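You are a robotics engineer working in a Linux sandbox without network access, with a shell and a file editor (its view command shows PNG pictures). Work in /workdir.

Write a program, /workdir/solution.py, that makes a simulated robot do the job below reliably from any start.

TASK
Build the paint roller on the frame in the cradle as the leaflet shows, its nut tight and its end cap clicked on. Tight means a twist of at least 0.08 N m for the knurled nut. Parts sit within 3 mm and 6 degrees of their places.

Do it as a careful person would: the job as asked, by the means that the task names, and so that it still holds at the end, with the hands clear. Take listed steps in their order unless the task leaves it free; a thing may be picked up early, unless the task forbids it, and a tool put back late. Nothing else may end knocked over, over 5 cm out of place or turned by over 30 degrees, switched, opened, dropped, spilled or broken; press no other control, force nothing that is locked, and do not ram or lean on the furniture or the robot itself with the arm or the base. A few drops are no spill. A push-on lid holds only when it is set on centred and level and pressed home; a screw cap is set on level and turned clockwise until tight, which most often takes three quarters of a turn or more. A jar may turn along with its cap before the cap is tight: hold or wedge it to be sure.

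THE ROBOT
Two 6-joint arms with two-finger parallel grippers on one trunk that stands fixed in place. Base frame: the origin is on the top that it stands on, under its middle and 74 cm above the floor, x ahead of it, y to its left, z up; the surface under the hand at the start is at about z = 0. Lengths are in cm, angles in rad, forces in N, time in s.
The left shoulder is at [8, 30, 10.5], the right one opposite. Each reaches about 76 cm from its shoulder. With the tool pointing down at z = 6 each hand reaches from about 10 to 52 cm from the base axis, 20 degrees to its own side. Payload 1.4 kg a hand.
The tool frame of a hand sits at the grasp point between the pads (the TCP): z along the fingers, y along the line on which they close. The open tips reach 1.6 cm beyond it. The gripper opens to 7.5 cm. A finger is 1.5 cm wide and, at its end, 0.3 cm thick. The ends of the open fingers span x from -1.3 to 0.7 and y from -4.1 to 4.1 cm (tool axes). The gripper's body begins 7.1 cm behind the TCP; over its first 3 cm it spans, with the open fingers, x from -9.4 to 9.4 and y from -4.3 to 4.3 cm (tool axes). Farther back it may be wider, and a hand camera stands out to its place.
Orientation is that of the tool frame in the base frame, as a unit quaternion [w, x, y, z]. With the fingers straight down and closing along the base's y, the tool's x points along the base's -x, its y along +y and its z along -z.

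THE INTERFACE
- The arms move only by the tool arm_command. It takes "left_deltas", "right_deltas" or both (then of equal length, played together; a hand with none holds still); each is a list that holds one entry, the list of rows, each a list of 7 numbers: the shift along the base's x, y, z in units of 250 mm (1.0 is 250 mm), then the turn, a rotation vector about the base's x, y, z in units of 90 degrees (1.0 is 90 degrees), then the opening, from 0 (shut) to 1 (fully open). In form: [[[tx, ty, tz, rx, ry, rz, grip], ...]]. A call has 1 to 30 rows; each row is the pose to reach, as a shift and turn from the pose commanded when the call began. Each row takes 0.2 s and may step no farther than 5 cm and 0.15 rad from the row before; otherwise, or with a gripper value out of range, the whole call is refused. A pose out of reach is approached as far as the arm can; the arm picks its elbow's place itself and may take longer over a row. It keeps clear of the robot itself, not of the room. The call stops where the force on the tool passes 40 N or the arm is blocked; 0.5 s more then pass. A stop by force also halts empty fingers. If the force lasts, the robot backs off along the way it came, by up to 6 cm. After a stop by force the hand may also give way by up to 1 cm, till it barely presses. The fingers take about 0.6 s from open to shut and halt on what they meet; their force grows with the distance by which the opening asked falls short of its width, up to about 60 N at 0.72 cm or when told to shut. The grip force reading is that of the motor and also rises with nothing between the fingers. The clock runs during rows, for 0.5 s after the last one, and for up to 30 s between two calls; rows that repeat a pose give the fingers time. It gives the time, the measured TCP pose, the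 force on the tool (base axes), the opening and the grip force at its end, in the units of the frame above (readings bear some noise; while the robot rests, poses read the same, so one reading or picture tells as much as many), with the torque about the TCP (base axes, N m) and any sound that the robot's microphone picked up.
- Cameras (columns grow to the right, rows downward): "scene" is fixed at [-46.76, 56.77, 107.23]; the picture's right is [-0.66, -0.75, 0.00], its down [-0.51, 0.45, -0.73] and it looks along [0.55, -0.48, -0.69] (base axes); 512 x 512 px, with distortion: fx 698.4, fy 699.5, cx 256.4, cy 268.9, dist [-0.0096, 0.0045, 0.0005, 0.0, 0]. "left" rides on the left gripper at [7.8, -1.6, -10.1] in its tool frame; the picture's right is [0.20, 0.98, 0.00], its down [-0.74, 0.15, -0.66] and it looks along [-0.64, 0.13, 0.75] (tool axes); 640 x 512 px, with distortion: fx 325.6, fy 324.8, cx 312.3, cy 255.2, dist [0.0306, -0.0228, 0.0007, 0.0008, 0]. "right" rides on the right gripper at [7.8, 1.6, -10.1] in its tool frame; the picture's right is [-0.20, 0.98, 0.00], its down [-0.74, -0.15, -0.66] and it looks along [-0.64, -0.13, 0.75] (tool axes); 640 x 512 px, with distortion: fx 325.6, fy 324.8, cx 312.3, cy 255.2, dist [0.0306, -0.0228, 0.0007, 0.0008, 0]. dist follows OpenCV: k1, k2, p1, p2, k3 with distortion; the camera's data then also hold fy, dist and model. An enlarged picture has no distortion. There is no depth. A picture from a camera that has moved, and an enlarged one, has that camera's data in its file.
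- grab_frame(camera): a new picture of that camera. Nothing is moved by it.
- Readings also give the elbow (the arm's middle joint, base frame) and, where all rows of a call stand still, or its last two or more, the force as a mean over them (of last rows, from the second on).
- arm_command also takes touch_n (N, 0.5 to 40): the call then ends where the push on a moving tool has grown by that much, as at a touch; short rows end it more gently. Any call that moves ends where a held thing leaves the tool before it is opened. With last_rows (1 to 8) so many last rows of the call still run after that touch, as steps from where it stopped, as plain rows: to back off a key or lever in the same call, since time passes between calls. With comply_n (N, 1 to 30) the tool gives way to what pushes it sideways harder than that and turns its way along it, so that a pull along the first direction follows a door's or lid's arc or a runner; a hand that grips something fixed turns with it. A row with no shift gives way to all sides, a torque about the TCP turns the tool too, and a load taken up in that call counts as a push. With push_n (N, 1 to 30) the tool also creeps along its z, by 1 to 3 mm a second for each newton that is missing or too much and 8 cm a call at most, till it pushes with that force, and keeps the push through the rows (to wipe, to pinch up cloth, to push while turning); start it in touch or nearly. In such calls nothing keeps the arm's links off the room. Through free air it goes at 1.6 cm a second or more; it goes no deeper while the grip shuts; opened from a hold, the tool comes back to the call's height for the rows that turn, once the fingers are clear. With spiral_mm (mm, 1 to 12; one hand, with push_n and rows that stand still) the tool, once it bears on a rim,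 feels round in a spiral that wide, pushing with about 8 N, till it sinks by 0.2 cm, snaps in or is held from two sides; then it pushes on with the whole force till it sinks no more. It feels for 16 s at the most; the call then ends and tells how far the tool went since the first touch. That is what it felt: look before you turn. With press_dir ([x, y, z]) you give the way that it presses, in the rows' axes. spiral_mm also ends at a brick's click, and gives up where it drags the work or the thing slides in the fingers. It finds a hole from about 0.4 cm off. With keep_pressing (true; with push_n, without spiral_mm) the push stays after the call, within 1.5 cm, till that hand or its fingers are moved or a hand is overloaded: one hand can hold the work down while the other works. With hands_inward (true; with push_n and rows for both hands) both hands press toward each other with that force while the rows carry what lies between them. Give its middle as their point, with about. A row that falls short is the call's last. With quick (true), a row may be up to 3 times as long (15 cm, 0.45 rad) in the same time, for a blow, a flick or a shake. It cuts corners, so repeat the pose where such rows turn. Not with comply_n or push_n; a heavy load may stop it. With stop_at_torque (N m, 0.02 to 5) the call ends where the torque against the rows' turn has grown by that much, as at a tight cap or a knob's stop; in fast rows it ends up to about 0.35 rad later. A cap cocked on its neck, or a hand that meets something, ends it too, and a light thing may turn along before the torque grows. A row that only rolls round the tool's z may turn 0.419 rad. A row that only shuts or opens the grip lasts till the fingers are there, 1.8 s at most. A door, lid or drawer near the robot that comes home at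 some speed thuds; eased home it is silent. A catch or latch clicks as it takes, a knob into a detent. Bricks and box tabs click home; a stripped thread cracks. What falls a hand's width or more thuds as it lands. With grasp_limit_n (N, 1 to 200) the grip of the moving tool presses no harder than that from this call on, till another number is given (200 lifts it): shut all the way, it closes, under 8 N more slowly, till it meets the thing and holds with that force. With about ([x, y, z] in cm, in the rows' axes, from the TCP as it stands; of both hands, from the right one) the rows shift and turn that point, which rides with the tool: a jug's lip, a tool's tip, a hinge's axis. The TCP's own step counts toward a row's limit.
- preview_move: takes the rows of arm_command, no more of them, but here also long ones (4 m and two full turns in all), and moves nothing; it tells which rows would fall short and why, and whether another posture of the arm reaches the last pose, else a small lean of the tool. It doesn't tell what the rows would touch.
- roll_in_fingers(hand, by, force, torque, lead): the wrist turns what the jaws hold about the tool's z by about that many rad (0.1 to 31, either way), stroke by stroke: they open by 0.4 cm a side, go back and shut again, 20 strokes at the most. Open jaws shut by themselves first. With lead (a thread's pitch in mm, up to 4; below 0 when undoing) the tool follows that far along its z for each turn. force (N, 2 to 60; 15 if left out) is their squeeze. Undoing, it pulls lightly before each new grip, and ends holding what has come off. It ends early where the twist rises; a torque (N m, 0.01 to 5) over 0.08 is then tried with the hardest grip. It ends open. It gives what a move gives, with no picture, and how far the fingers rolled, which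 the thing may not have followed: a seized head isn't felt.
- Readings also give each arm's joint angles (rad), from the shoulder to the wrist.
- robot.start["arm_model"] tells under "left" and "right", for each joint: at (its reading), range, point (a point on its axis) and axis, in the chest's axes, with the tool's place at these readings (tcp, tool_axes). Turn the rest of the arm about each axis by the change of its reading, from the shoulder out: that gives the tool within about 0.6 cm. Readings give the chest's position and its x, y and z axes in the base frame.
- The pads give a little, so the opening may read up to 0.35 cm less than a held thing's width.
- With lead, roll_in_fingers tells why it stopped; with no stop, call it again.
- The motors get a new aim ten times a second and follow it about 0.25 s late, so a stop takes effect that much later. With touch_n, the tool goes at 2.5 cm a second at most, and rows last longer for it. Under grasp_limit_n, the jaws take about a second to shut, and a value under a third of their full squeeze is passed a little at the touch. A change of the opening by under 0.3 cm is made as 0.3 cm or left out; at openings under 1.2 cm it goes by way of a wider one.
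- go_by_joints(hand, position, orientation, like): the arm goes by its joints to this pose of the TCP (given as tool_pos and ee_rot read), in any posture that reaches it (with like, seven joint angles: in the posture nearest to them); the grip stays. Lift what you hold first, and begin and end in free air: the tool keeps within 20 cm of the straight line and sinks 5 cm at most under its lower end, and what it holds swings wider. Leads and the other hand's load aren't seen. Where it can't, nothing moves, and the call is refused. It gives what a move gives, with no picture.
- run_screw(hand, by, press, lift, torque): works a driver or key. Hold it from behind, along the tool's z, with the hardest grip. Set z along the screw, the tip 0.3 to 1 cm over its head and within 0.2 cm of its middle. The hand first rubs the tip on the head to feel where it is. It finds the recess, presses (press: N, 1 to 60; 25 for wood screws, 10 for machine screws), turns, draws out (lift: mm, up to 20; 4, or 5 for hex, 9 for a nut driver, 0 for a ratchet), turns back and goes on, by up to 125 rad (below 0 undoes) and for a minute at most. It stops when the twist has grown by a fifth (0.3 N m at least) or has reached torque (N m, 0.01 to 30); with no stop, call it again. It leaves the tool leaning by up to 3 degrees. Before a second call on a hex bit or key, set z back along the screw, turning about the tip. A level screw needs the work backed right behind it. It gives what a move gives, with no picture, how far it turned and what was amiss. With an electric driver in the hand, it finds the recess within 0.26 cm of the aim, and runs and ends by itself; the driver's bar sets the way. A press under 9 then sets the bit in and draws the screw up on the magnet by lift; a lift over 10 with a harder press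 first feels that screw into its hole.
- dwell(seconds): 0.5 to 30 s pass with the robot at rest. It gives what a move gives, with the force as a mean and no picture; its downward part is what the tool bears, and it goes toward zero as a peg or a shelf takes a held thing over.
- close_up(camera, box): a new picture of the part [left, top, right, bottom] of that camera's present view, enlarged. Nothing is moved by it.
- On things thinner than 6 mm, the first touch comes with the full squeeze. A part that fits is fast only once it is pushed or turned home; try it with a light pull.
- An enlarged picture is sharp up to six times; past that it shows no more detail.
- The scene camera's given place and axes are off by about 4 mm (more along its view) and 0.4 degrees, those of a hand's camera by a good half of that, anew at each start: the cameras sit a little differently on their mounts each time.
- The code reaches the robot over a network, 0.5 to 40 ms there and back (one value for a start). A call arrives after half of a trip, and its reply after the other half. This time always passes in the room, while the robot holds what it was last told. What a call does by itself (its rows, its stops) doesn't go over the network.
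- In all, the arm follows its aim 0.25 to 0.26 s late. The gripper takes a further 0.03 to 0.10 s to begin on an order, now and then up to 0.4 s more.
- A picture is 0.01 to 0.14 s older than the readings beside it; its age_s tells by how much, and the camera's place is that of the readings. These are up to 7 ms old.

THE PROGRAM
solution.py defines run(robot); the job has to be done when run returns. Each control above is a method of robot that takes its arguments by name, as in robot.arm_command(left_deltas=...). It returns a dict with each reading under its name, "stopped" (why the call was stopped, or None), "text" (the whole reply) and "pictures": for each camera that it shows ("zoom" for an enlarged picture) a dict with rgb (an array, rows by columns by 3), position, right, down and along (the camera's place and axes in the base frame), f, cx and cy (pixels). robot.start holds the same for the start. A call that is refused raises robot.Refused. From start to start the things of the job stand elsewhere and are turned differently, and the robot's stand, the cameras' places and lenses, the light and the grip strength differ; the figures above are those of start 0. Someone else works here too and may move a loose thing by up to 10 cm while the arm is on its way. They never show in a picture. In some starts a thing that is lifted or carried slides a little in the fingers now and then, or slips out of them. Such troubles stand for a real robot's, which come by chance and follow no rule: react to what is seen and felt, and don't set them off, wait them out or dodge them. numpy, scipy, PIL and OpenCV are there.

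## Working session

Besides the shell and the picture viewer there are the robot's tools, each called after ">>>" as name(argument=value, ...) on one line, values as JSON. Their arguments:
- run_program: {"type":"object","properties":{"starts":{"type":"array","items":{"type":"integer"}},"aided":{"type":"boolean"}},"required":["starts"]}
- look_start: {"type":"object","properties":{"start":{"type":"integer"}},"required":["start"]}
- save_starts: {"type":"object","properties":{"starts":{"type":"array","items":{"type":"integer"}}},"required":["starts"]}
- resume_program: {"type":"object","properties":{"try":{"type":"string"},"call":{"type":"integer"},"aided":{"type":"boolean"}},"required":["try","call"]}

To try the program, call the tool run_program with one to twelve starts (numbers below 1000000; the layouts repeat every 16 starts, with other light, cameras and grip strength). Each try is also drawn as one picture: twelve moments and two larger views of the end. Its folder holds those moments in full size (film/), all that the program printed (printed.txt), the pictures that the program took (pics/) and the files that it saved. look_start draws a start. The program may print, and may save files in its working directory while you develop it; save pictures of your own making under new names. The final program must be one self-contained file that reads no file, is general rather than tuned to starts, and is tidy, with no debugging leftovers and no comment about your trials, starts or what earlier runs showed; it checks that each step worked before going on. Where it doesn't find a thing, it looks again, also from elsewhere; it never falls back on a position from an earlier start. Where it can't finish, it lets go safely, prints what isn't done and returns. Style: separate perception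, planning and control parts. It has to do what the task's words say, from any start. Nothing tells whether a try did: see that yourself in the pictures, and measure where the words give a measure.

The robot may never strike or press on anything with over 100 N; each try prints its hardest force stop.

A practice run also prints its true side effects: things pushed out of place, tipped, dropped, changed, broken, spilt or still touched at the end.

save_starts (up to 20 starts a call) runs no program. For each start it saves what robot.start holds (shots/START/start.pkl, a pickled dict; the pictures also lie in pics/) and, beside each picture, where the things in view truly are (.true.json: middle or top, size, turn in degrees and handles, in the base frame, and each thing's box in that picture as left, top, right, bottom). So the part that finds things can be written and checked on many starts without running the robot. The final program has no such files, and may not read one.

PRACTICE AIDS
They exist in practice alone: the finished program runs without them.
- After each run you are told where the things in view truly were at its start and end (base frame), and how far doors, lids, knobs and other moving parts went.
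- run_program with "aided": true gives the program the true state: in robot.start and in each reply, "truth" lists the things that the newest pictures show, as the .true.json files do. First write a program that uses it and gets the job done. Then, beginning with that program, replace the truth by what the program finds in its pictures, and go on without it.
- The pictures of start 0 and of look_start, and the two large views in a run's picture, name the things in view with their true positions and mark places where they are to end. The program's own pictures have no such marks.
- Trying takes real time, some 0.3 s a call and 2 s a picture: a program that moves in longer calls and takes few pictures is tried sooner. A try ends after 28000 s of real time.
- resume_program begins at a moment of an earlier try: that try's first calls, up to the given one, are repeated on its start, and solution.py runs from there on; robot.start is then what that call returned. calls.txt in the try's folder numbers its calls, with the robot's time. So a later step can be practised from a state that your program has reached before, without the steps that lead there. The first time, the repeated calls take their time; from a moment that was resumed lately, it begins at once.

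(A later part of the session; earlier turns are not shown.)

View /tmp/m0.png

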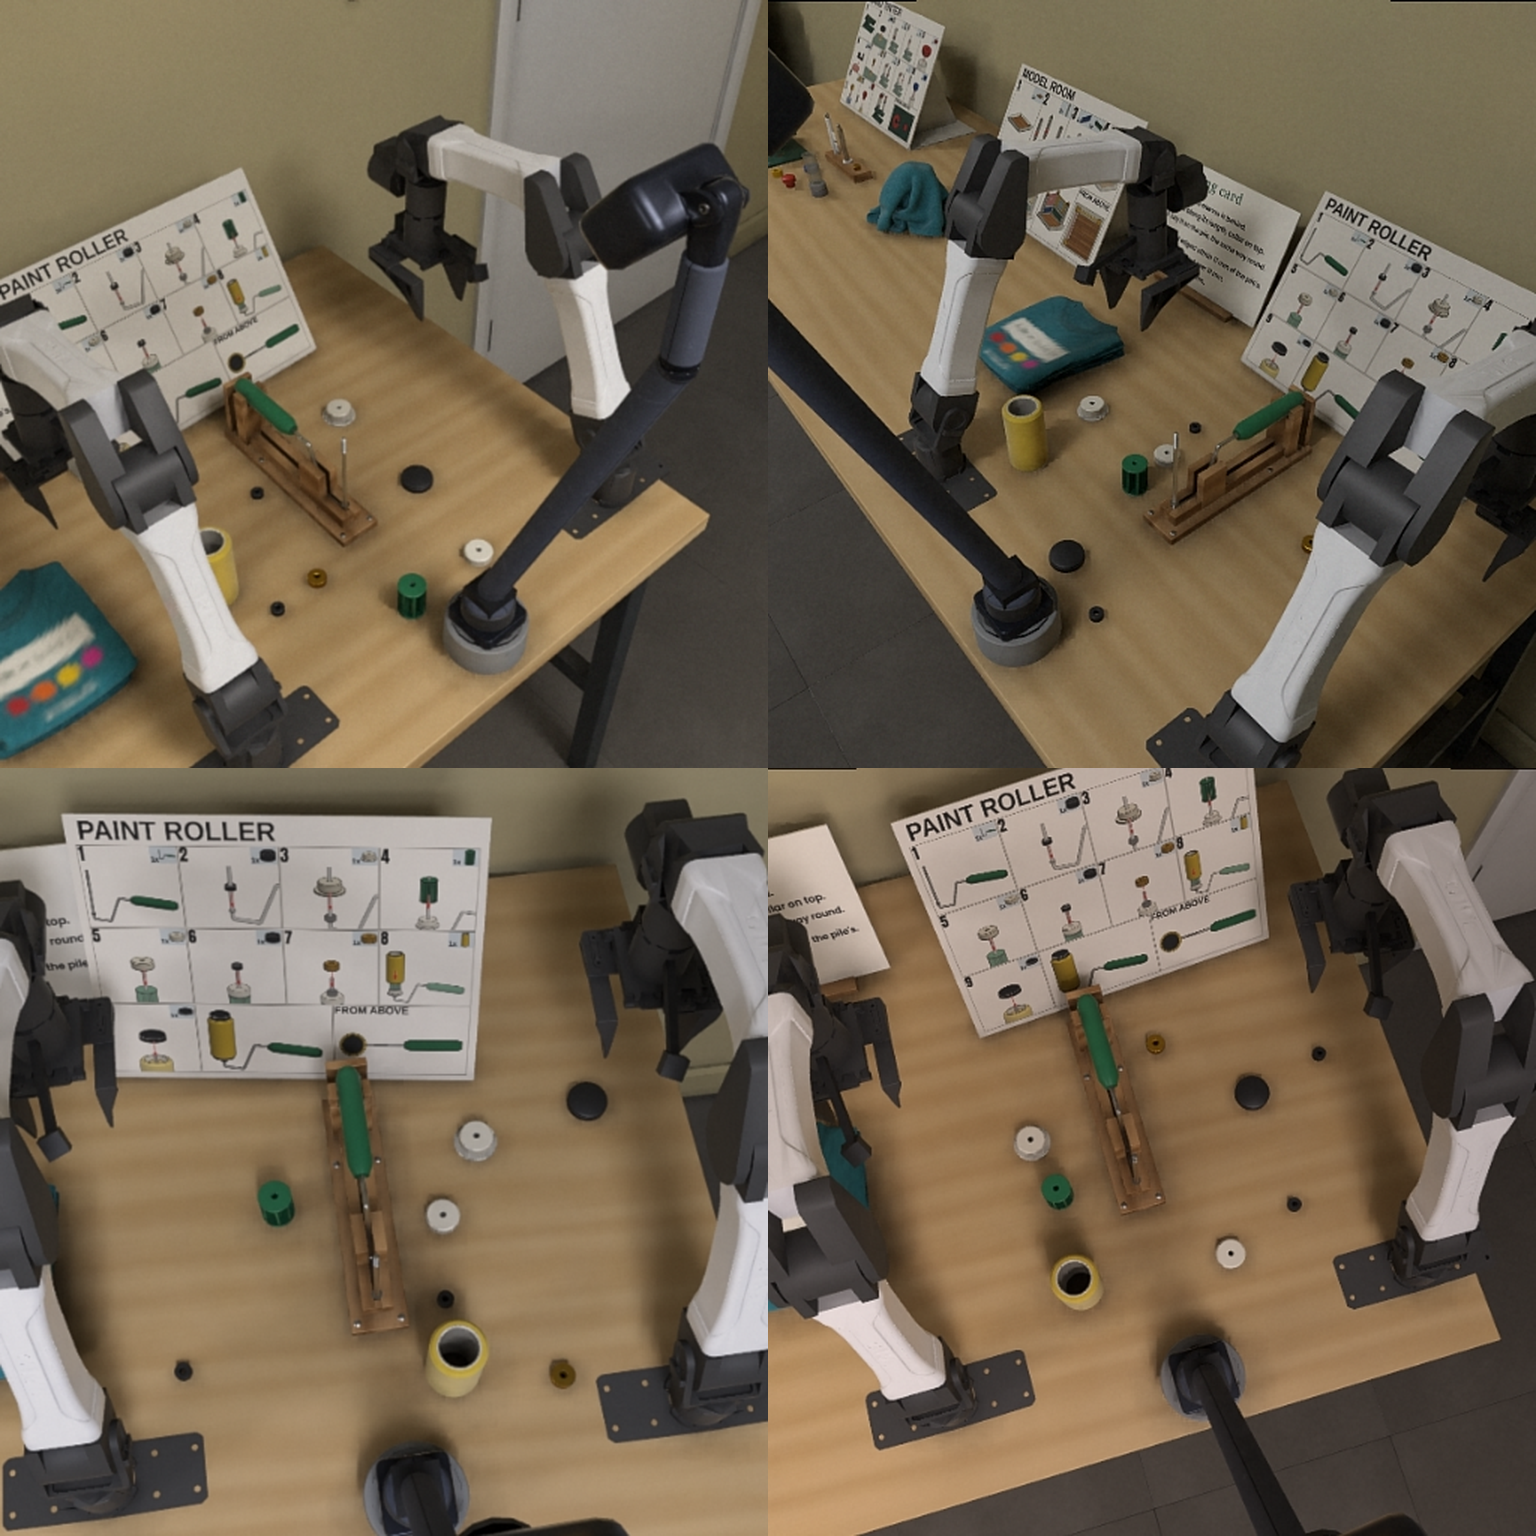

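View /tmp/m1.png

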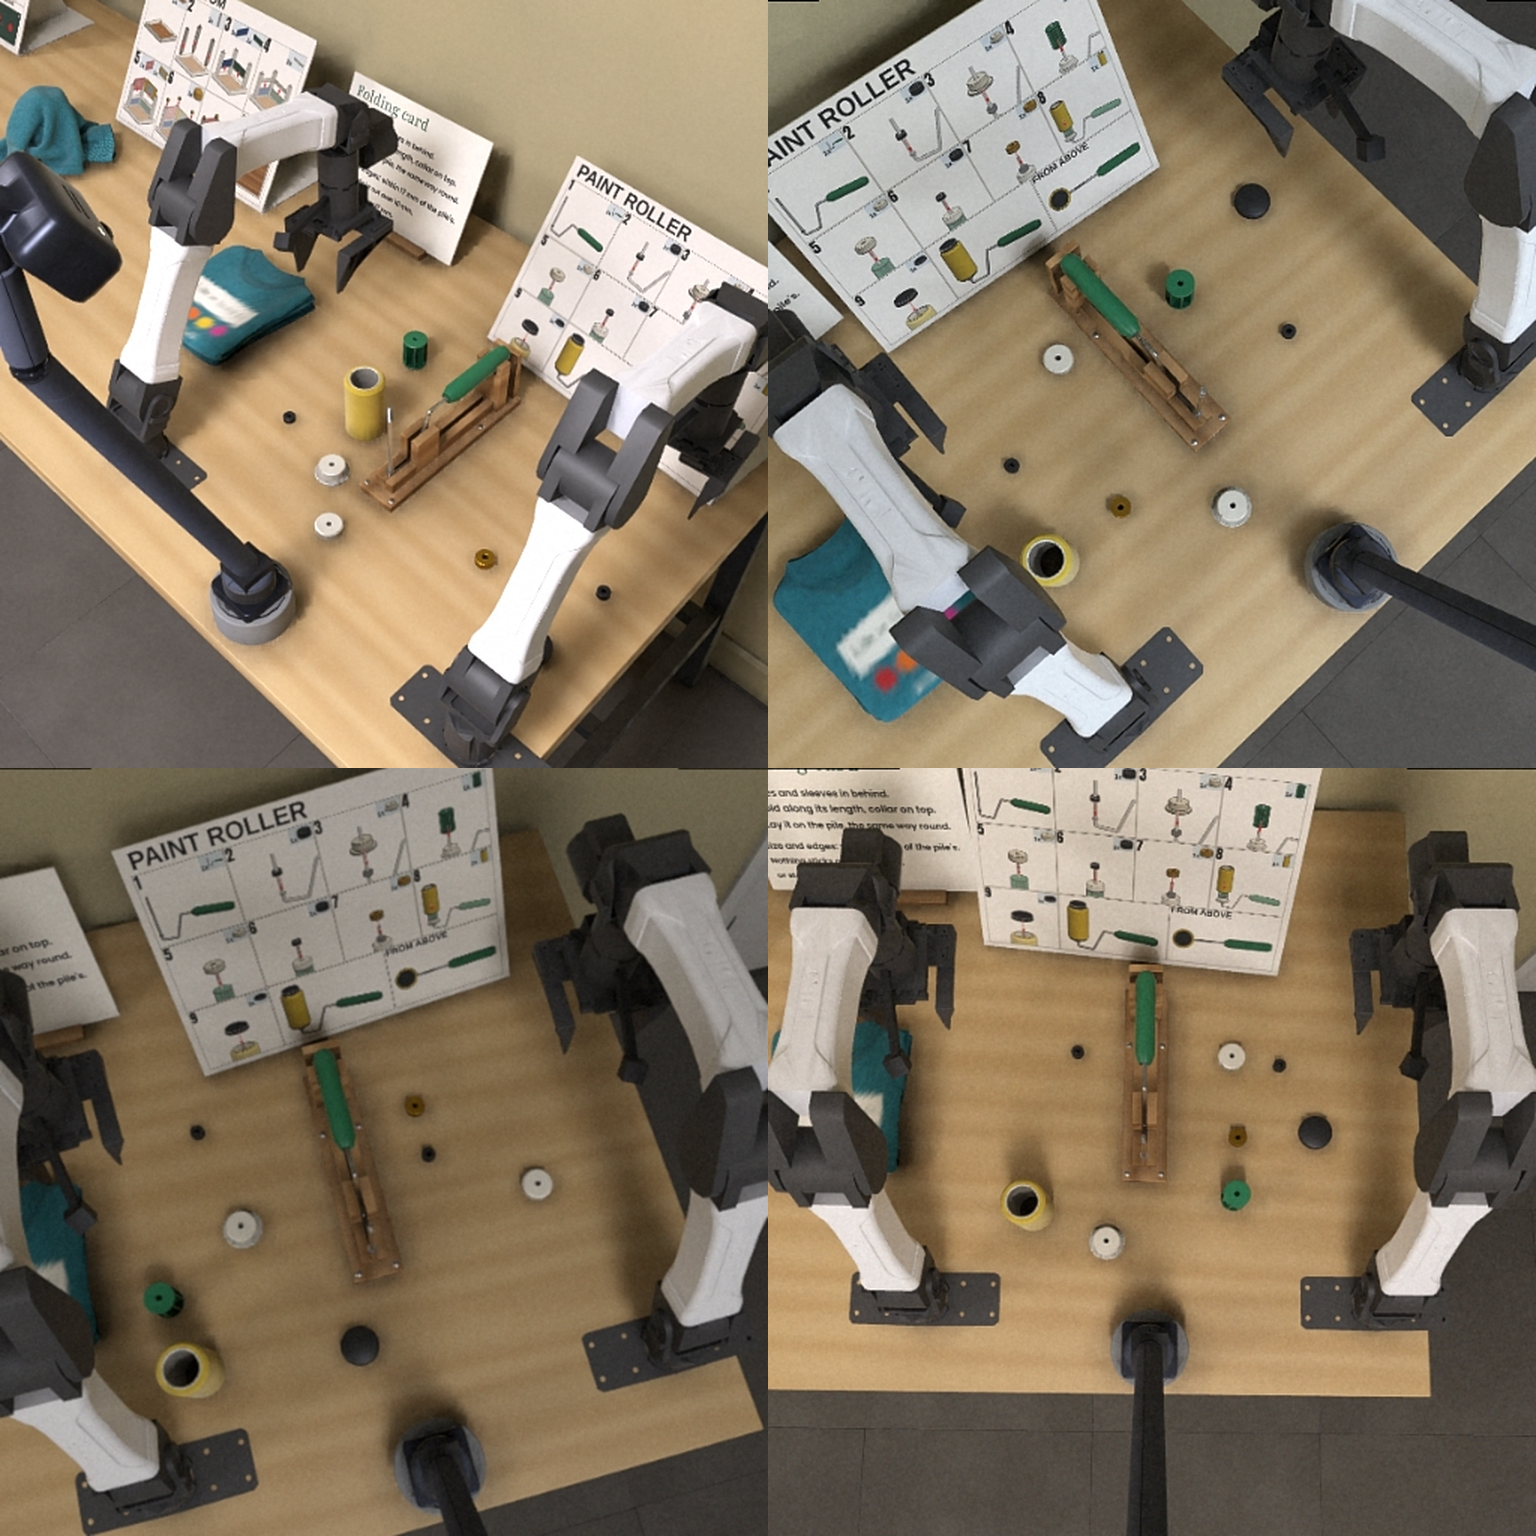

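```bash
cd /workdir; python3 -c "
import pickle
for s in range(16):
    d=pickle.load(open(f'shots/{s}/start.pkl','rb'))
    p=d['pictures']['scene']; l=d['pictures']['left']; r=d['pictures']['right']
    print(s,p['position'],p['along'],p['f'],p['rgb'].shape,p['dist'],d['left_tool_pos'],d['right_tool_pos'],d['chest position'],l['f'],r['f'],l['cx'],l['cy'],l['position'], r['position'])
"
```

```text
0 [-46.76  56.77 107.23] [ 0.5465 -0.4817 -0.685 ] 698.4 (512, 512, 3) [-0.0096  0.0045  0.0005  0.      0.    ] [39.92, 29.64, 13.01] [39.95, -29.65, 13.06] [-0.0, -0.01, 10.5] 325.6 325.6 312.3 255.2 [32.02 28.13 22.92] [ 32.17 -28.01  23.03]
1 [-22.25 -50.45  80.93] [ 0.4825  0.5873 -0.6499] 526.0 (512, 512, 3) [-0.0096  0.0045  0.0005  0.      0.    ] [39.93, 29.63, 12.49] [39.96, -29.69, 11.97] [-0.01, -0.01, 10.49] 325.6 325.6 312.3 255.2 [32.11 28.1  22.43] [ 32.14 -28.16  21.94]
2 [-10.45   5.02 106.72] [ 0.3932 -0.0552 -0.9178] 698.4 (512, 512, 3) [-0.0096  0.0045  0.0005  0.      0.    ] [39.95, 29.65, 11.61] [39.95, -29.65, 13.07] [0.01, 0.0, 10.52] 325.6 325.6 312.3 255.2 [32.02 28.12 21.51] [ 32.2  -27.96  23.04]
3 [  1.     5.85 106.87] [ 0.2383 -0.0692 -0.9687] 566.7 (512, 512, 3) [-0.0096  0.0045  0.0005  0.      0.    ] [40.01, 29.64, 13.33] [39.91, -29.7, 13.06] [0.0, -0.01, 10.5] 325.6 325.6 312.3 255.2 [32.12 28.11 23.21] [ 32.14 -28.18  23.04]
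4 [-37.7  -58.73 112.28] [ 0.485   0.4657 -0.7402] 698.4 (512, 512, 3) [-0.0096  0.0045  0.0005  0.      0.    ] [39.95, 29.66, 11.52] [39.95, -29.66, 13.06] [0.0, 0.01, 10.49] 325.6 325.6 312.3 255.2 [32.12 28.08 21.42] [ 32.15 -28.12  23.05]
5 [ 12.51  18.63 106.31] [ 0.156  -0.1401 -0.9778] 589.4 (512, 512, 3) [-0.0096  0.0045  0.0005  0.      0.    ] [39.95, 29.69, 13.09] [39.96, -29.69, 13.09] [0.01, -0.0, 10.51] 325.6 325.6 312.3 255.2 [32.03 28.1  23.  ] [ 32.11 -28.03  23.07]
6 [  6.     4.15 101.2 ] [ 0.2784 -0.0747 -0.9576] 558.8 (512, 512, 3) [-0.0096  0.0045  0.0005  0.      0.    ] [39.95, 29.68, 13.34] [39.93, -29.64, 13.31] [-0.0, 0.01, 10.51] 325.6 325.6 312.3 255.2 [32.13 28.04 23.19] [ 32.01 -28.14  23.29]
7 [  5.89   0.16 107.51] [ 0.1554  0.0013 -0.9878] 528.3 (512, 512, 3) [-0.0096  0.0045  0.0005  0.      0.    ] [39.9, 29.65, 13.03] [40.0, -29.63, 13.06] [-0.02, 0.02, 10.5] 325.6 325.6 312.3 255.2 [31.93 27.99 22.85] [ 32.02 -28.    23.04]
8 [-24.86 -40.38  82.26] [ 0.5567  0.4436 -0.7023] 619.6 (512, 512, 3) [-0.0096  0.0045  0.0005  0.      0.    ] [39.95, 29.6, 13.04] [39.93, -29.67, 13.09] [0.01, -0.01, 10.51] 325.6 325.6 312.3 255.2 [32.05 28.1  22.92] [ 32.18 -28.08  23.06]
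9 [-32.47  64.91 103.68] [ 0.514  -0.5135 -0.6871] 698.4 (512, 512, 3) [-0.0096  0.0045  0.0005  0.      0.    ] [39.97, 29.6, 12.94] [39.96, -29.67, 13.11] [0.01, -0.0, 10.5] 325.6 325.6 312.3 255.2 [32.05 27.95 22.84] [ 31.99 -28.02  23.06]
10 [-15.45  10.16 129.38] [ 0.3658 -0.0883 -0.9265] 698.4 (512, 512, 3) [-0.0096  0.0045  0.0005  0.      0.    ] [39.96, 29.63, 12.98] [39.95, -29.69, 13.05] [-0.0, 0.01, 10.48] 325.6 325.6 312.3 255.2 [32.13 28.1  22.85] [ 32.18 -28.16  23.04]
11 [  7.76   0.47 102.48] [ 0.2013 -0.0016 -0.9795] 594.4 (512, 512, 3) [-0.0096  0.0045  0.0005  0.      0.    ] [39.7, 29.64, 13.18] [39.98, -29.71, 13.06] [0.01, -0.01, 10.5] 325.6 325.6 312.3 255.2 [32.01 28.01 23.13] [ 32.06 -28.22  23.03]
12 [-39.08 -52.82 113.75] [ 0.5011  0.4373 -0.7468] 698.4 (512, 512, 3) [-0.0096  0.0045  0.0005  0.      0.    ] [39.89, 29.67, 12.19] [39.94, -29.78, 13.07] [-0.01, 0.0, 10.5] 325.6 325.6 312.3 255.2 [31.95 28.07 22.11] [ 32.03 -28.24  23.06]
13 [-15.72 -66.04 111.09] [ 0.3377  0.5433 -0.7686] 698.4 (512, 512, 3) [-0.0096  0.0045  0.0005  0.      0.    ] [39.95, 29.62, 13.02] [39.98, -29.7, 13.05] [-0.0, 0.0, 10.5] 325.6 325.6 312.3 255.2 [32.06 28.12 22.92] [ 32.19 -28.06  23.04]
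14 [-17.02  43.54  81.04] [ 0.4786 -0.5151 -0.7111] 572.8 (512, 512, 3) [-0.0096  0.0045  0.0005  0.      0.    ] [39.95, 29.62, 11.93] [39.91, -29.7, 13.07] [-0.03, -0.0, 10.5] 325.6 325.6 312.3 255.2 [32.01 28.05 21.85] [ 32.07 -28.02  23.06]
15 [-1.76  3.41 97.22] [ 0.3608 -0.0271 -0.9323] 644.2 (512, 512, 3) [-0.0096  0.0045  0.0005  0.      0.    ] [39.93, 29.63, 13.02] [39.96, -29.71, 13.07] [-0.01, 0.01, 10.5] 325.6 325.6 312.3 255.2 [32.15 27.97 22.87] [ 32.04 -28.21  23.04]
```

```bash
cd /workdir; cat > solution.py <<'EOF'
import numpy as np, pickle, json
from PIL import Image
def run(robot):
    st=robot.start
    print(json.dumps(st.get('truth'))[:6000])
    print([a for a in dir(robot) if not a.startswith('_')])
    for t in (st['truth']['things'] if isinstance(st['truth'],dict) and 'things' in st['truth'] else []):
        print(t)
    import sys
    tr=st['truth']
    def boxes():
        if isinstance(tr,dict) and 'scene' in tr: 
            x=tr['scene']
            return x['things'] if isinstance(x,dict) else x
        return tr['things'] if isinstance(tr,dict) else tr
    p=st['pictures']['scene']
    def proj(P):
        d=np.array(P)-p['position']; z=d@p['along']
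        return p['cx']+p['f']*(d@p['right'])/z, p['cy']+p['f']*(d@p['down'])/z
    for t in boxes():
        u,v=proj(t['centre'])
        if 'shirt' in t['name']: continue
        if t['name']=='leaflet':
            for du in (-75,75):
                r=robot.close_up(camera='scene',box=[int(max(0,u+du-85)),int(max(0,v-85)),int(u+du+85),int(v+85)])
        elif t['name']=='roller frame':
            r=robot.close_up(camera='scene',box=[int(u-80),int(v-80),int(u+80),int(v+80)])
        else:
            r=robot.close_up(camera='scene',box=[int(u-40),int(v-40),int(u+40),int(v+40)])
        z=r['pictures']['zoom']
        print(t['name'],{k:(v if k!='rgb' else v.shape) for k,v in z.items()}, r.get('t'), list(r.keys()))
EOF
```

```text
(no output)
```

>>> run_program(starts=[2,1], aided=true)

```text
start 2: the program ran to its end; ended at 0 s after 11 calls; force stops 0; side effects: none; picture: runs/002_start2/film.png
truly, at the start (base frame, cm): spindle collar middle [19.5, -6.2, 0.5], turned -13.0 degrees; spindle collar middle [15.6, 21.5, 0.5], turned -89.0 degrees; flanged roller hub middle [37.1, -12.5, 0.9], turned -171.0 degrees; roller cage middle [31.8, 10.2, 2.4], turned -46.0 degrees; plain roller hub middle [28.6, -7.3, 0.7], turned 63.0 degrees; roller sleeve middle [12.0, -5.7, 5.1], turned -65.0 degrees; knurled nut middle [9.8, -16.7, 0.6], turned 90.0 degrees; roller end cap middle [40.1, -25.9, 0.6], turned 158.0 degrees; folded teal t-shirt middle [28.7, 42.5, 3.1], turned -89.0 degrees; folded teal t-shirt middle [29.0, 42.9, 1.0], turned -91.0 degrees; leaflet middle [57.2, 5.7, 13.3], turned -99.0 degrees; roller frame middle [31.2, 1.0, 9.3], turned 0.0 degrees
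truly, at the end (base frame, cm): spindle collar middle [19.5, -6.2, 0.5], turned -13.0 degrees; spindle collar middle [15.6, 21.5, 0.5], turned -89.0 degrees; flanged roller hub middle [37.1, -12.5, 0.9], turned -171.0 degrees; roller cage middle [31.8, 10.2, 2.4], turned -46.0 degrees; plain roller hub middle [28.6, -7.3, 0.7], turned 63.0 degrees; roller sleeve middle [12.0, -5.7, 5.1], turned -65.0 degrees; knurled nut middle [9.8, -16.7, 0.6], turned 90.0 degrees; roller end cap middle [40.1, -25.9, 0.6], turned 158.0 degrees; folded teal t-shirt middle [28.7, 42.5, 3.1], turned -89.0 degrees; folded teal t-shirt middle [29.0, 42.9, 1.0], turned -91.0 degrees; leaflet middle [57.2, 5.7, 13.3], turned -99.0 degrees; roller frame middle [31.2, 1.0, 9.3], turned 0.0 degrees
, 'right': array([-0.1389, -0.9903,  0.    ]), 'down': array([-0.9089,  0.1275, -0.3971]), 'along': array([ 0.3932, -0.0552, -0.9178]), 'f': 4465.4, 'cx': 699.8, 'cy': 114.9, 'age_s': 0.127, 'rgb': (512, 512, 3)} None ['stopped', 'text', '6.39 times; it has an f, cx and cy of its own', 'truth', 'pictures']
plain roller hub {'position': array([-10.45,   5.02, 106.72]), 'right': array([-0.1389, -0.9903,  0.    ]), 'down': array([-0.9089,  0.1275, -0.3971]), 'along': array([ 0.3932, -0.0552, -0.9178]), 'f': 4470.2, 'cx': -10.3, 'cy': 63.5, 'age_s': 0.113, 'rgb': (512, 512, 3)} None ['stopped', 'text', '6.40 times; it has an f, cx and cy of its own', 'truth', 'pictures']
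roller sleeve {'position': array([-10.45,   5.02, 106.72]), 'right': array([-0.1389, -0.9903,  0.    ]), 'down': array([-0.9089,  0.1275, -0.3971]), 'along': array([ 0.3932, -0.0552, -0.9178]), 'f': 4470.2, 'cx': -68.0, 'cy': -550.1, 'age_s': 0.11, 'rgb': (512, 512, 3)} None ['stopped', 'text', '6.40 times; it has an f, cx and cy of its own', 'truth', 'pictures']
knurled nut {'position': array([-10.45,   5.02, 106.72]), 'right': array([-0.1389, -0.9903,  0.    ]), 'down': array([-0.9089,  0.1275, -0.3971]), 'along': array([ 0.3932, -0.0552, -0.9178]), 'f': 4460.8, 'cx': -521.2, 'cy': -618.6, 'age_s': 0.13, 'rgb': (512, 512, 3)} None ['stopped', 'text', '6.39 times; it has an f, cx and cy of its own', 'truth', 'pictures']
roller end cap {'position': array([-10.45,   5.02, 106.72]), 'right': array([-0.1389, -0.9903,  0.    ]), 'down': array([-0.9089,  0.1275, -0.3971]), 'along': array([ 0.3932, -0.0552, -0.9178]), 'f': 4460.8, 'cx': -623.5, 'cy': 549.0, 'age_s': 0.126, 'rgb': (512, 512, 3)} None ['stopped', 'text', '6.39 times; it has an f, cx and cy of its own', 'truth', 'pictures']
leaflet {'position': array([-10.45,   5.02, 106.72]), 'right': array([-0.1389, -0.9903,  0.    ]), 'down': array([-0.9089,  0.1275, -0.3971]), 'along': array([ 0.3932, -0.0552, -0.9178]), 'f': 2100.2, 'cx': 220.9, 'cy': 712.5, 'age_s': 0.109, 'rgb': (512, 512, 3)} None ['stopped', 'text', '3.01 times; it has an f, cx and cy of its own', 'truth', 'pictures']
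roller frame {'position': array([-10.45,   5.02, 106.72]), 'right': array([-0.1389, -0.9903,  0.    ]), 'down': array([-0.9089,  0.1275, -0.3971]), 'along': array([ 0.3932, -0.0552, -0.9178]), 'f': 2233.9, 'cx': 295.7, 'cy': 252.4, 'age_s': 0.129, 'rgb': (512, 512, 3)} None ['stopped', 'text', '3.20 times; it has an f, cx and cy of its own', 'truth', 'pictures']

start 1: the program crashed; ended at 0 s after 11 calls; force stops 0; side effects: none; picture: runs/002_start1/film.png
truly, at the start (base frame, cm): spindle collar middle [8.2, -4.4, 0.5], turned -146.0 degrees; spindle collar middle [39.2, 12.6, 0.5], turned -161.0 degrees; flanged roller hub middle [29.8, 25.8, 0.9], turned -176.0 degrees; roller cage middle [24.9, 9.2, 2.4], turned -161.0 degrees; plain roller hub middle [31.9, 10.6, 0.7], turned 46.0 degrees; roller sleeve middle [16.4, 23.2, 5.1], turned 66.0 degrees; knurled nut middle [35.9, -13.7, 0.6], turned -34.0 degrees; roller end cap middle [10.4, 5.0, 0.6], turned 34.0 degrees; folded teal t-shirt middle [33.7, 42.5, 3.1], turned -89.0 degrees; folded teal t-shirt middle [34.0, 42.9, 1.0], turned -91.0 degrees; roller frame middle [36.2, 1.0, 9.3], turned 0.0 degrees; leaflet middle [65.1, -1.1, 13.3], turned -92.0 degrees
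truly, at the end (base frame, cm): spindle collar middle [8.2, -4.4, 0.5], turned -146.0 degrees; spindle collar middle [39.2, 12.6, 0.5], turned -161.0 degrees; flanged roller hub middle [29.8, 25.8, 0.9], turned -176.0 degrees; roller cage middle [24.9, 9.2, 2.4], turned -161.0 degrees; plain roller hub middle [31.9, 10.6, 0.7], turned 46.0 degrees; roller sleeve middle [16.4, 23.2, 5.1], turned 66.0 degrees; knurled nut middle [35.9, -13.7, 0.6], turned -34.0 degrees; roller end cap middle [10.4, 5.0, 0.6], turned 34.0 degrees; folded teal t-shirt middle [33.7, 42.5, 3.1], turned -89.0 degrees; folded teal t-shirt middle [34.0, 42.9, 1.0], turned -91.0 degrees; roller frame middle [36.2, 1.0, 9.3], turned 0.0 degrees; leaflet middle [65.1, -1.1, 13.3], turned -92.0 degrees
d cy of its own', 'truth', 'pictures']
plain roller hub {'position': array([-22.25, -50.45,  80.93]), 'right': array([ 0.7727, -0.6348,  0.    ]), 'down': array([-0.4126, -0.5022, -0.76  ]), 'along': array([ 0.4825,  0.5873, -0.6499]), 'f': 3362.7, 'cx': 168.9, 'cy': 25.5, 'age_s': 0.123, 'rgb': (512, 512, 3)} None ['stopped', 'text', '6.39 times; it has an f, cx and cy of its own', 'truth', 'pictures']
roller sleeve {'position': array([-22.25, -50.45,  80.93]), 'right': array([ 0.7727, -0.6348,  0.    ]), 'down': array([-0.4126, -0.5022, -0.76  ]), 'along': array([ 0.4825,  0.5873, -0.6499]), 'f': 3366.2, 'cx': 770.6, 'cy': 114.9, 'age_s': 0.133, 'rgb': (512, 512, 3)} None ['stopped', 'text', '6.40 times; it has an f, cx and cy of its own', 'truth', 'pictures']
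knurled nut {'position': array([-22.25, -50.45,  80.93]), 'right': array([ 0.7727, -0.6348,  0.    ]), 'down': array([-0.4126, -0.5022, -0.76  ]), 'along': array([ 0.4825,  0.5873, -0.6499]), 'f': 3359.2, 'cx': -450.8, 'cy': -350.7, 'age_s': 0.109, 'rgb': (512, 512, 3)} None ['stopped', 'text', '6.39 times; it has an f, cx and cy of its own', 'truth', 'pictures']
roller end cap {'position': array([-22.25, -50.45,  80.93]), 'right': array([ 0.7727, -0.6348,  0.    ]), 'down': array([-0.4126, -0.5022, -0.76  ]), 'along': array([ 0.4825,  0.5873, -0.6499]), 'f': 3362.7, 'cx': 591.0, 'cy': -402.3, 'age_s': 0.129, 'rgb': (512, 512, 3)} None ['stopped', 'text', '6.39 times; it has an f, cx and cy of its own', 'truth', 'pictures']
roller frame {'position': array([-22.25, -50.45,  80.93]), 'right': array([ 0.7727, -0.6348,  0.    ]), 'down': array([-0.4126, -0.5022, -0.76  ]), 'along': array([ 0.4825,  0.5873, -0.6499]), 'f': 1681.4, 'cx': 55.7, 'cy': 185.3, 'age_s': 0.106, 'rgb': (512, 512, 3)} None ['stopped', 'text', '3.20 times; it has an f, cx and cy of its own', 'truth', 'pictures']
Traceback (most recent call last):
  File "solution.py", line 25, in run
    r=robot.close_up(camera='scene',box=[int(max(0,u+du-85)),int(max(0,v-85)),int(u+du+85),int(v+85)])
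Refused: 581 is not a number from 0 to 512
```

```bash
cd /workdir; ls runs/002_start2 runs/002_start2/pics runs/002_start1/pics; head -c 3500 runs/002_start2/printed.txt; cat runs/002_start2/calls.txt; python3 -c "
from PIL import Image
import glob
f=sorted(glob.glob('runs/002_start2/pics/*zoom*.png'))
print(f)
im=Image.new('RGB',(2048,1024))
for i,x in enumerate(f[8:10]): im.paste(Image.open(x).resize((1024,1024),Image.LANCZOS),(i*1024,0))
im.save('/tmp/a.png')
im=Image.new('RGB',(1536,1536))
f=sorted(glob.glob('runs/002_start1/pics/*zoom*.png'))
for i,x in enumerate(f[:9]): im.paste(Image.open(x),((i%3)*512,(i//3)*512))
im.save('/tmp/b.png')
"
```

```text
runs/002_start1/pics:
000_left.json
000_left.png
000_right.json
000_right.png
000_scene.json
000_scene.png
001_zoom.json
001_zoom.png
002_zoom.json
002_zoom.png
003_zoom.json
003_zoom.png
004_zoom.json
004_zoom.png
005_zoom.json
005_zoom.png
006_zoom.json
006_zoom.png
007_zoom.json
007_zoom.png
008_zoom.json
008_zoom.png
009_zoom.json
009_zoom.png
010_zoom.json
010_zoom.png

runs/002_start2:
calls.txt
film
film.png
pics
printed.txt
solution.py

runs/002_start2/pics:
000_left.json
000_left.png
000_right.json
000_right.png
000_scene.json
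000_scene.png
001_zoom.json
001_zoom.png
002_zoom.json
002_zoom.png
003_zoom.json
003_zoom.png
004_zoom.json
004_zoom.png
005_zoom.json
005_zoom.png
006_zoom.json
006_zoom.png
007_zoom.json
007_zoom.png
008_zoom.json
008_zoom.png
009_zoom.json
009_zoom.png
010_zoom.json
010_zoom.png
011_zoom.json
011_zoom.png
[{"name": "spindle collar", "centre": [19.5, -6.2, 0.5], "size": [1.8, 1.8, 0.9], "yaw": -13.0, "tilt": 0, "foot_top_z": [0.0, 0.9]}, {"name": "spindle collar", "centre": [15.6, 21.5, 0.5], "size": [1.8, 1.8, 0.9], "yaw": -89.0, "tilt": 0, "foot_top_z": [0.0, 0.9]}, {"name": "flanged roller hub", "centre": [37.1, -12.5, 0.9], "size": [4.8, 4.8, 1.8], "yaw": -171.0, "tilt": 0, "foot_top_z": [0.0, 1.8]}, {"name": "roller cage", "centre": [31.8, 10.2, 2.4], "size": [3.6, 3.6, 4.8], "yaw": -46.0, "tilt": 0, "foot_top_z": [0.0, 4.8]}, {"name": "plain roller hub", "centre": [28.6, -7.3, 0.7], "size": [3.7, 3.7, 1.4], "yaw": 63.0, "tilt": 0, "foot_top_z": [0.0, 1.4]}, {"name": "roller sleeve", "centre": [12.0, -5.7, 5.1], "size": [5.6, 5.6, 10.2], "yaw": -65.0, "tilt": 0, "foot_top_z": [0.0, 10.2]}, {"name": "knurled nut", "centre": [9.8, -16.7, 0.6], "size": [2.5, 2.5, 1.1], "yaw": 90.0, "tilt": 0, "foot_top_z": [0.0, 1.1]}, {"name": "roller end cap", "centre": [40.1, -25.9, 0.6], "size": [4.6, 4.6, 1.2], "yaw": 158.0, "tilt": 0, "foot_top_z": [0.0, 1.2]}, {"name": "folded teal t-shirt", "centre": [28.7, 42.5, 3.1], "size": [18.9, 22.9, 2.1], "yaw": -89.0, "tilt": 0, "foot_top_z": [1.8, 4.3]}, {"name": "folded teal t-shirt", "centre": [29.0, 42.9, 1.0], "size": [18.9, 22.9, 2.1], "yaw": -91.0, "tilt": 0, "foot_top_z": [-0.2, 2.2]}, {"name": "leaflet", "centre": [57.2, 5.7, 13.3], "size": [42.0, 19.3, 26.5], "yaw": -99.0, "tilt": 0, "foot_top_z": [0.0, 26.5]}, {"name": "roller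 frame", "centre": [31.2, 1.0, 9.3], "size": [23.6, 2.6, 14.2], "yaw": 0.0, "tilt": 0, "foot_top_z": [2.1, 16.4]}]
['Refused', 'start']
spindle collar {'position': array([-10.45,   5.02, 106.72]), 'right': array([-0.1389, -0.9903,  0.    ]), 'down': array([-0.9089,  0.1275, -0.3971]), 'along': array([ 0.3932, -0.0552, -0.9178]), 'f': 4470.2, 'cx': -23.3, 'cy': -288.2, 'age_s': 0.113, 'rgb': (512, 512, 3)} None ['stopped', 'text', '6.40 times; it has an f, cx and cy of its own', 'truth', 'pictures']
spindle collar {'position': array([-10.45,   5.02, 106.72]), 'right': array([-0.1389, -0.9903,  0.    ]), 'down': array([-0.9089,  0.1275, -0.3971]), 'along': array([ 0.3932, -0.0552, -0.9178]), 'f': 4465.4, 'cx': 1090.1, 'cy': -600.7, 'age_s': 0.11, 'rgb': (512, 512, 3)} None ['stopped', 'text', '6.39 times; it has an f, cx and cy of its own', 'truth', 'pictures']
flanged roller hub {'position': array([-10.45,   5.02, 106.72]), 'right': array([-0.1389, -0.9903,  0.    ]), 'down': array([-0.9089,  0.1275, -0.3971]), 'along': array([ 0.3932, -0.0552, -0.9178]), 'f': 4465.4, 'cx': -150.8, 'cy': 389.4, 'age_s': 0.13, 'rgb': (512, 512, 3)} None ['stopped', 'text', '6.39 times; it has an f, cx and cy of its own', 'truth', 'pictures']
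roller cage {'position': array([-10.45,   5.02, 106.72]), 'right': array([-0.1389, -0.9903,  0.    ]), 'down': array([-0.9089,  0.1275, -0.3971]), 'along': array([ 0.3932, -0.0552, -0.9178]), 'f': 4465.4, 'cx': 699.8, 'cy': 114.9, 'age_s': 0.127, 'rgb': (512, 512, 3)} None ['stopped', 'text', '6.39 times; it has an f, cx and cy of its own', 'truth', 'pictures']
plain roller hub {'position': array([-10.45,   5.02, 106.72]), 'right': array([-0.1389, -0.9903,  0.    ]), 'down': array([-0.9089,  0.1275, -0.3971]), 'along': array([ 0.3932, -0.0552, -0.9178]), 'f': 4470.2, 'cx': -10.3, 'cy': 63.5, 'age_s': 0.113, 'rgb': (512, 512, 3)} None ['stopped', 'text', '6.40 times; it has an f, cx and cy of its own', 'truth', 'pictures']
roller sleeve {'position': arra1 0.0 s close_up
2 0.1 s close_up
3 0.1 s close_up
4 0.1 s close_up
5 0.1 s close_up
6 0.2 s close_up
7 0.2 s close_up
8 0.2 s close_up
9 0.2 s close_up
10 0.3 s close_up
11 0.3 s close_up
['runs/002_start2/pics/001_zoom.png', 'runs/002_start2/pics/002_zoom.png', 'runs/002_start2/pics/003_zoom.png', 'runs/002_start2/pics/004_zoom.png', 'runs/002_start2/pics/005_zoom.png', 'runs/002_start2/pics/006_zoom.png', 'runs/002_start2/pics/007_zoom.png', 'runs/002_start2/pics/008_zoom.png', 'runs/002_start2/pics/009_zoom.png', 'runs/002_start2/pics/010_zoom.png', 'runs/002_start2/pics/011_zoom.png']
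```

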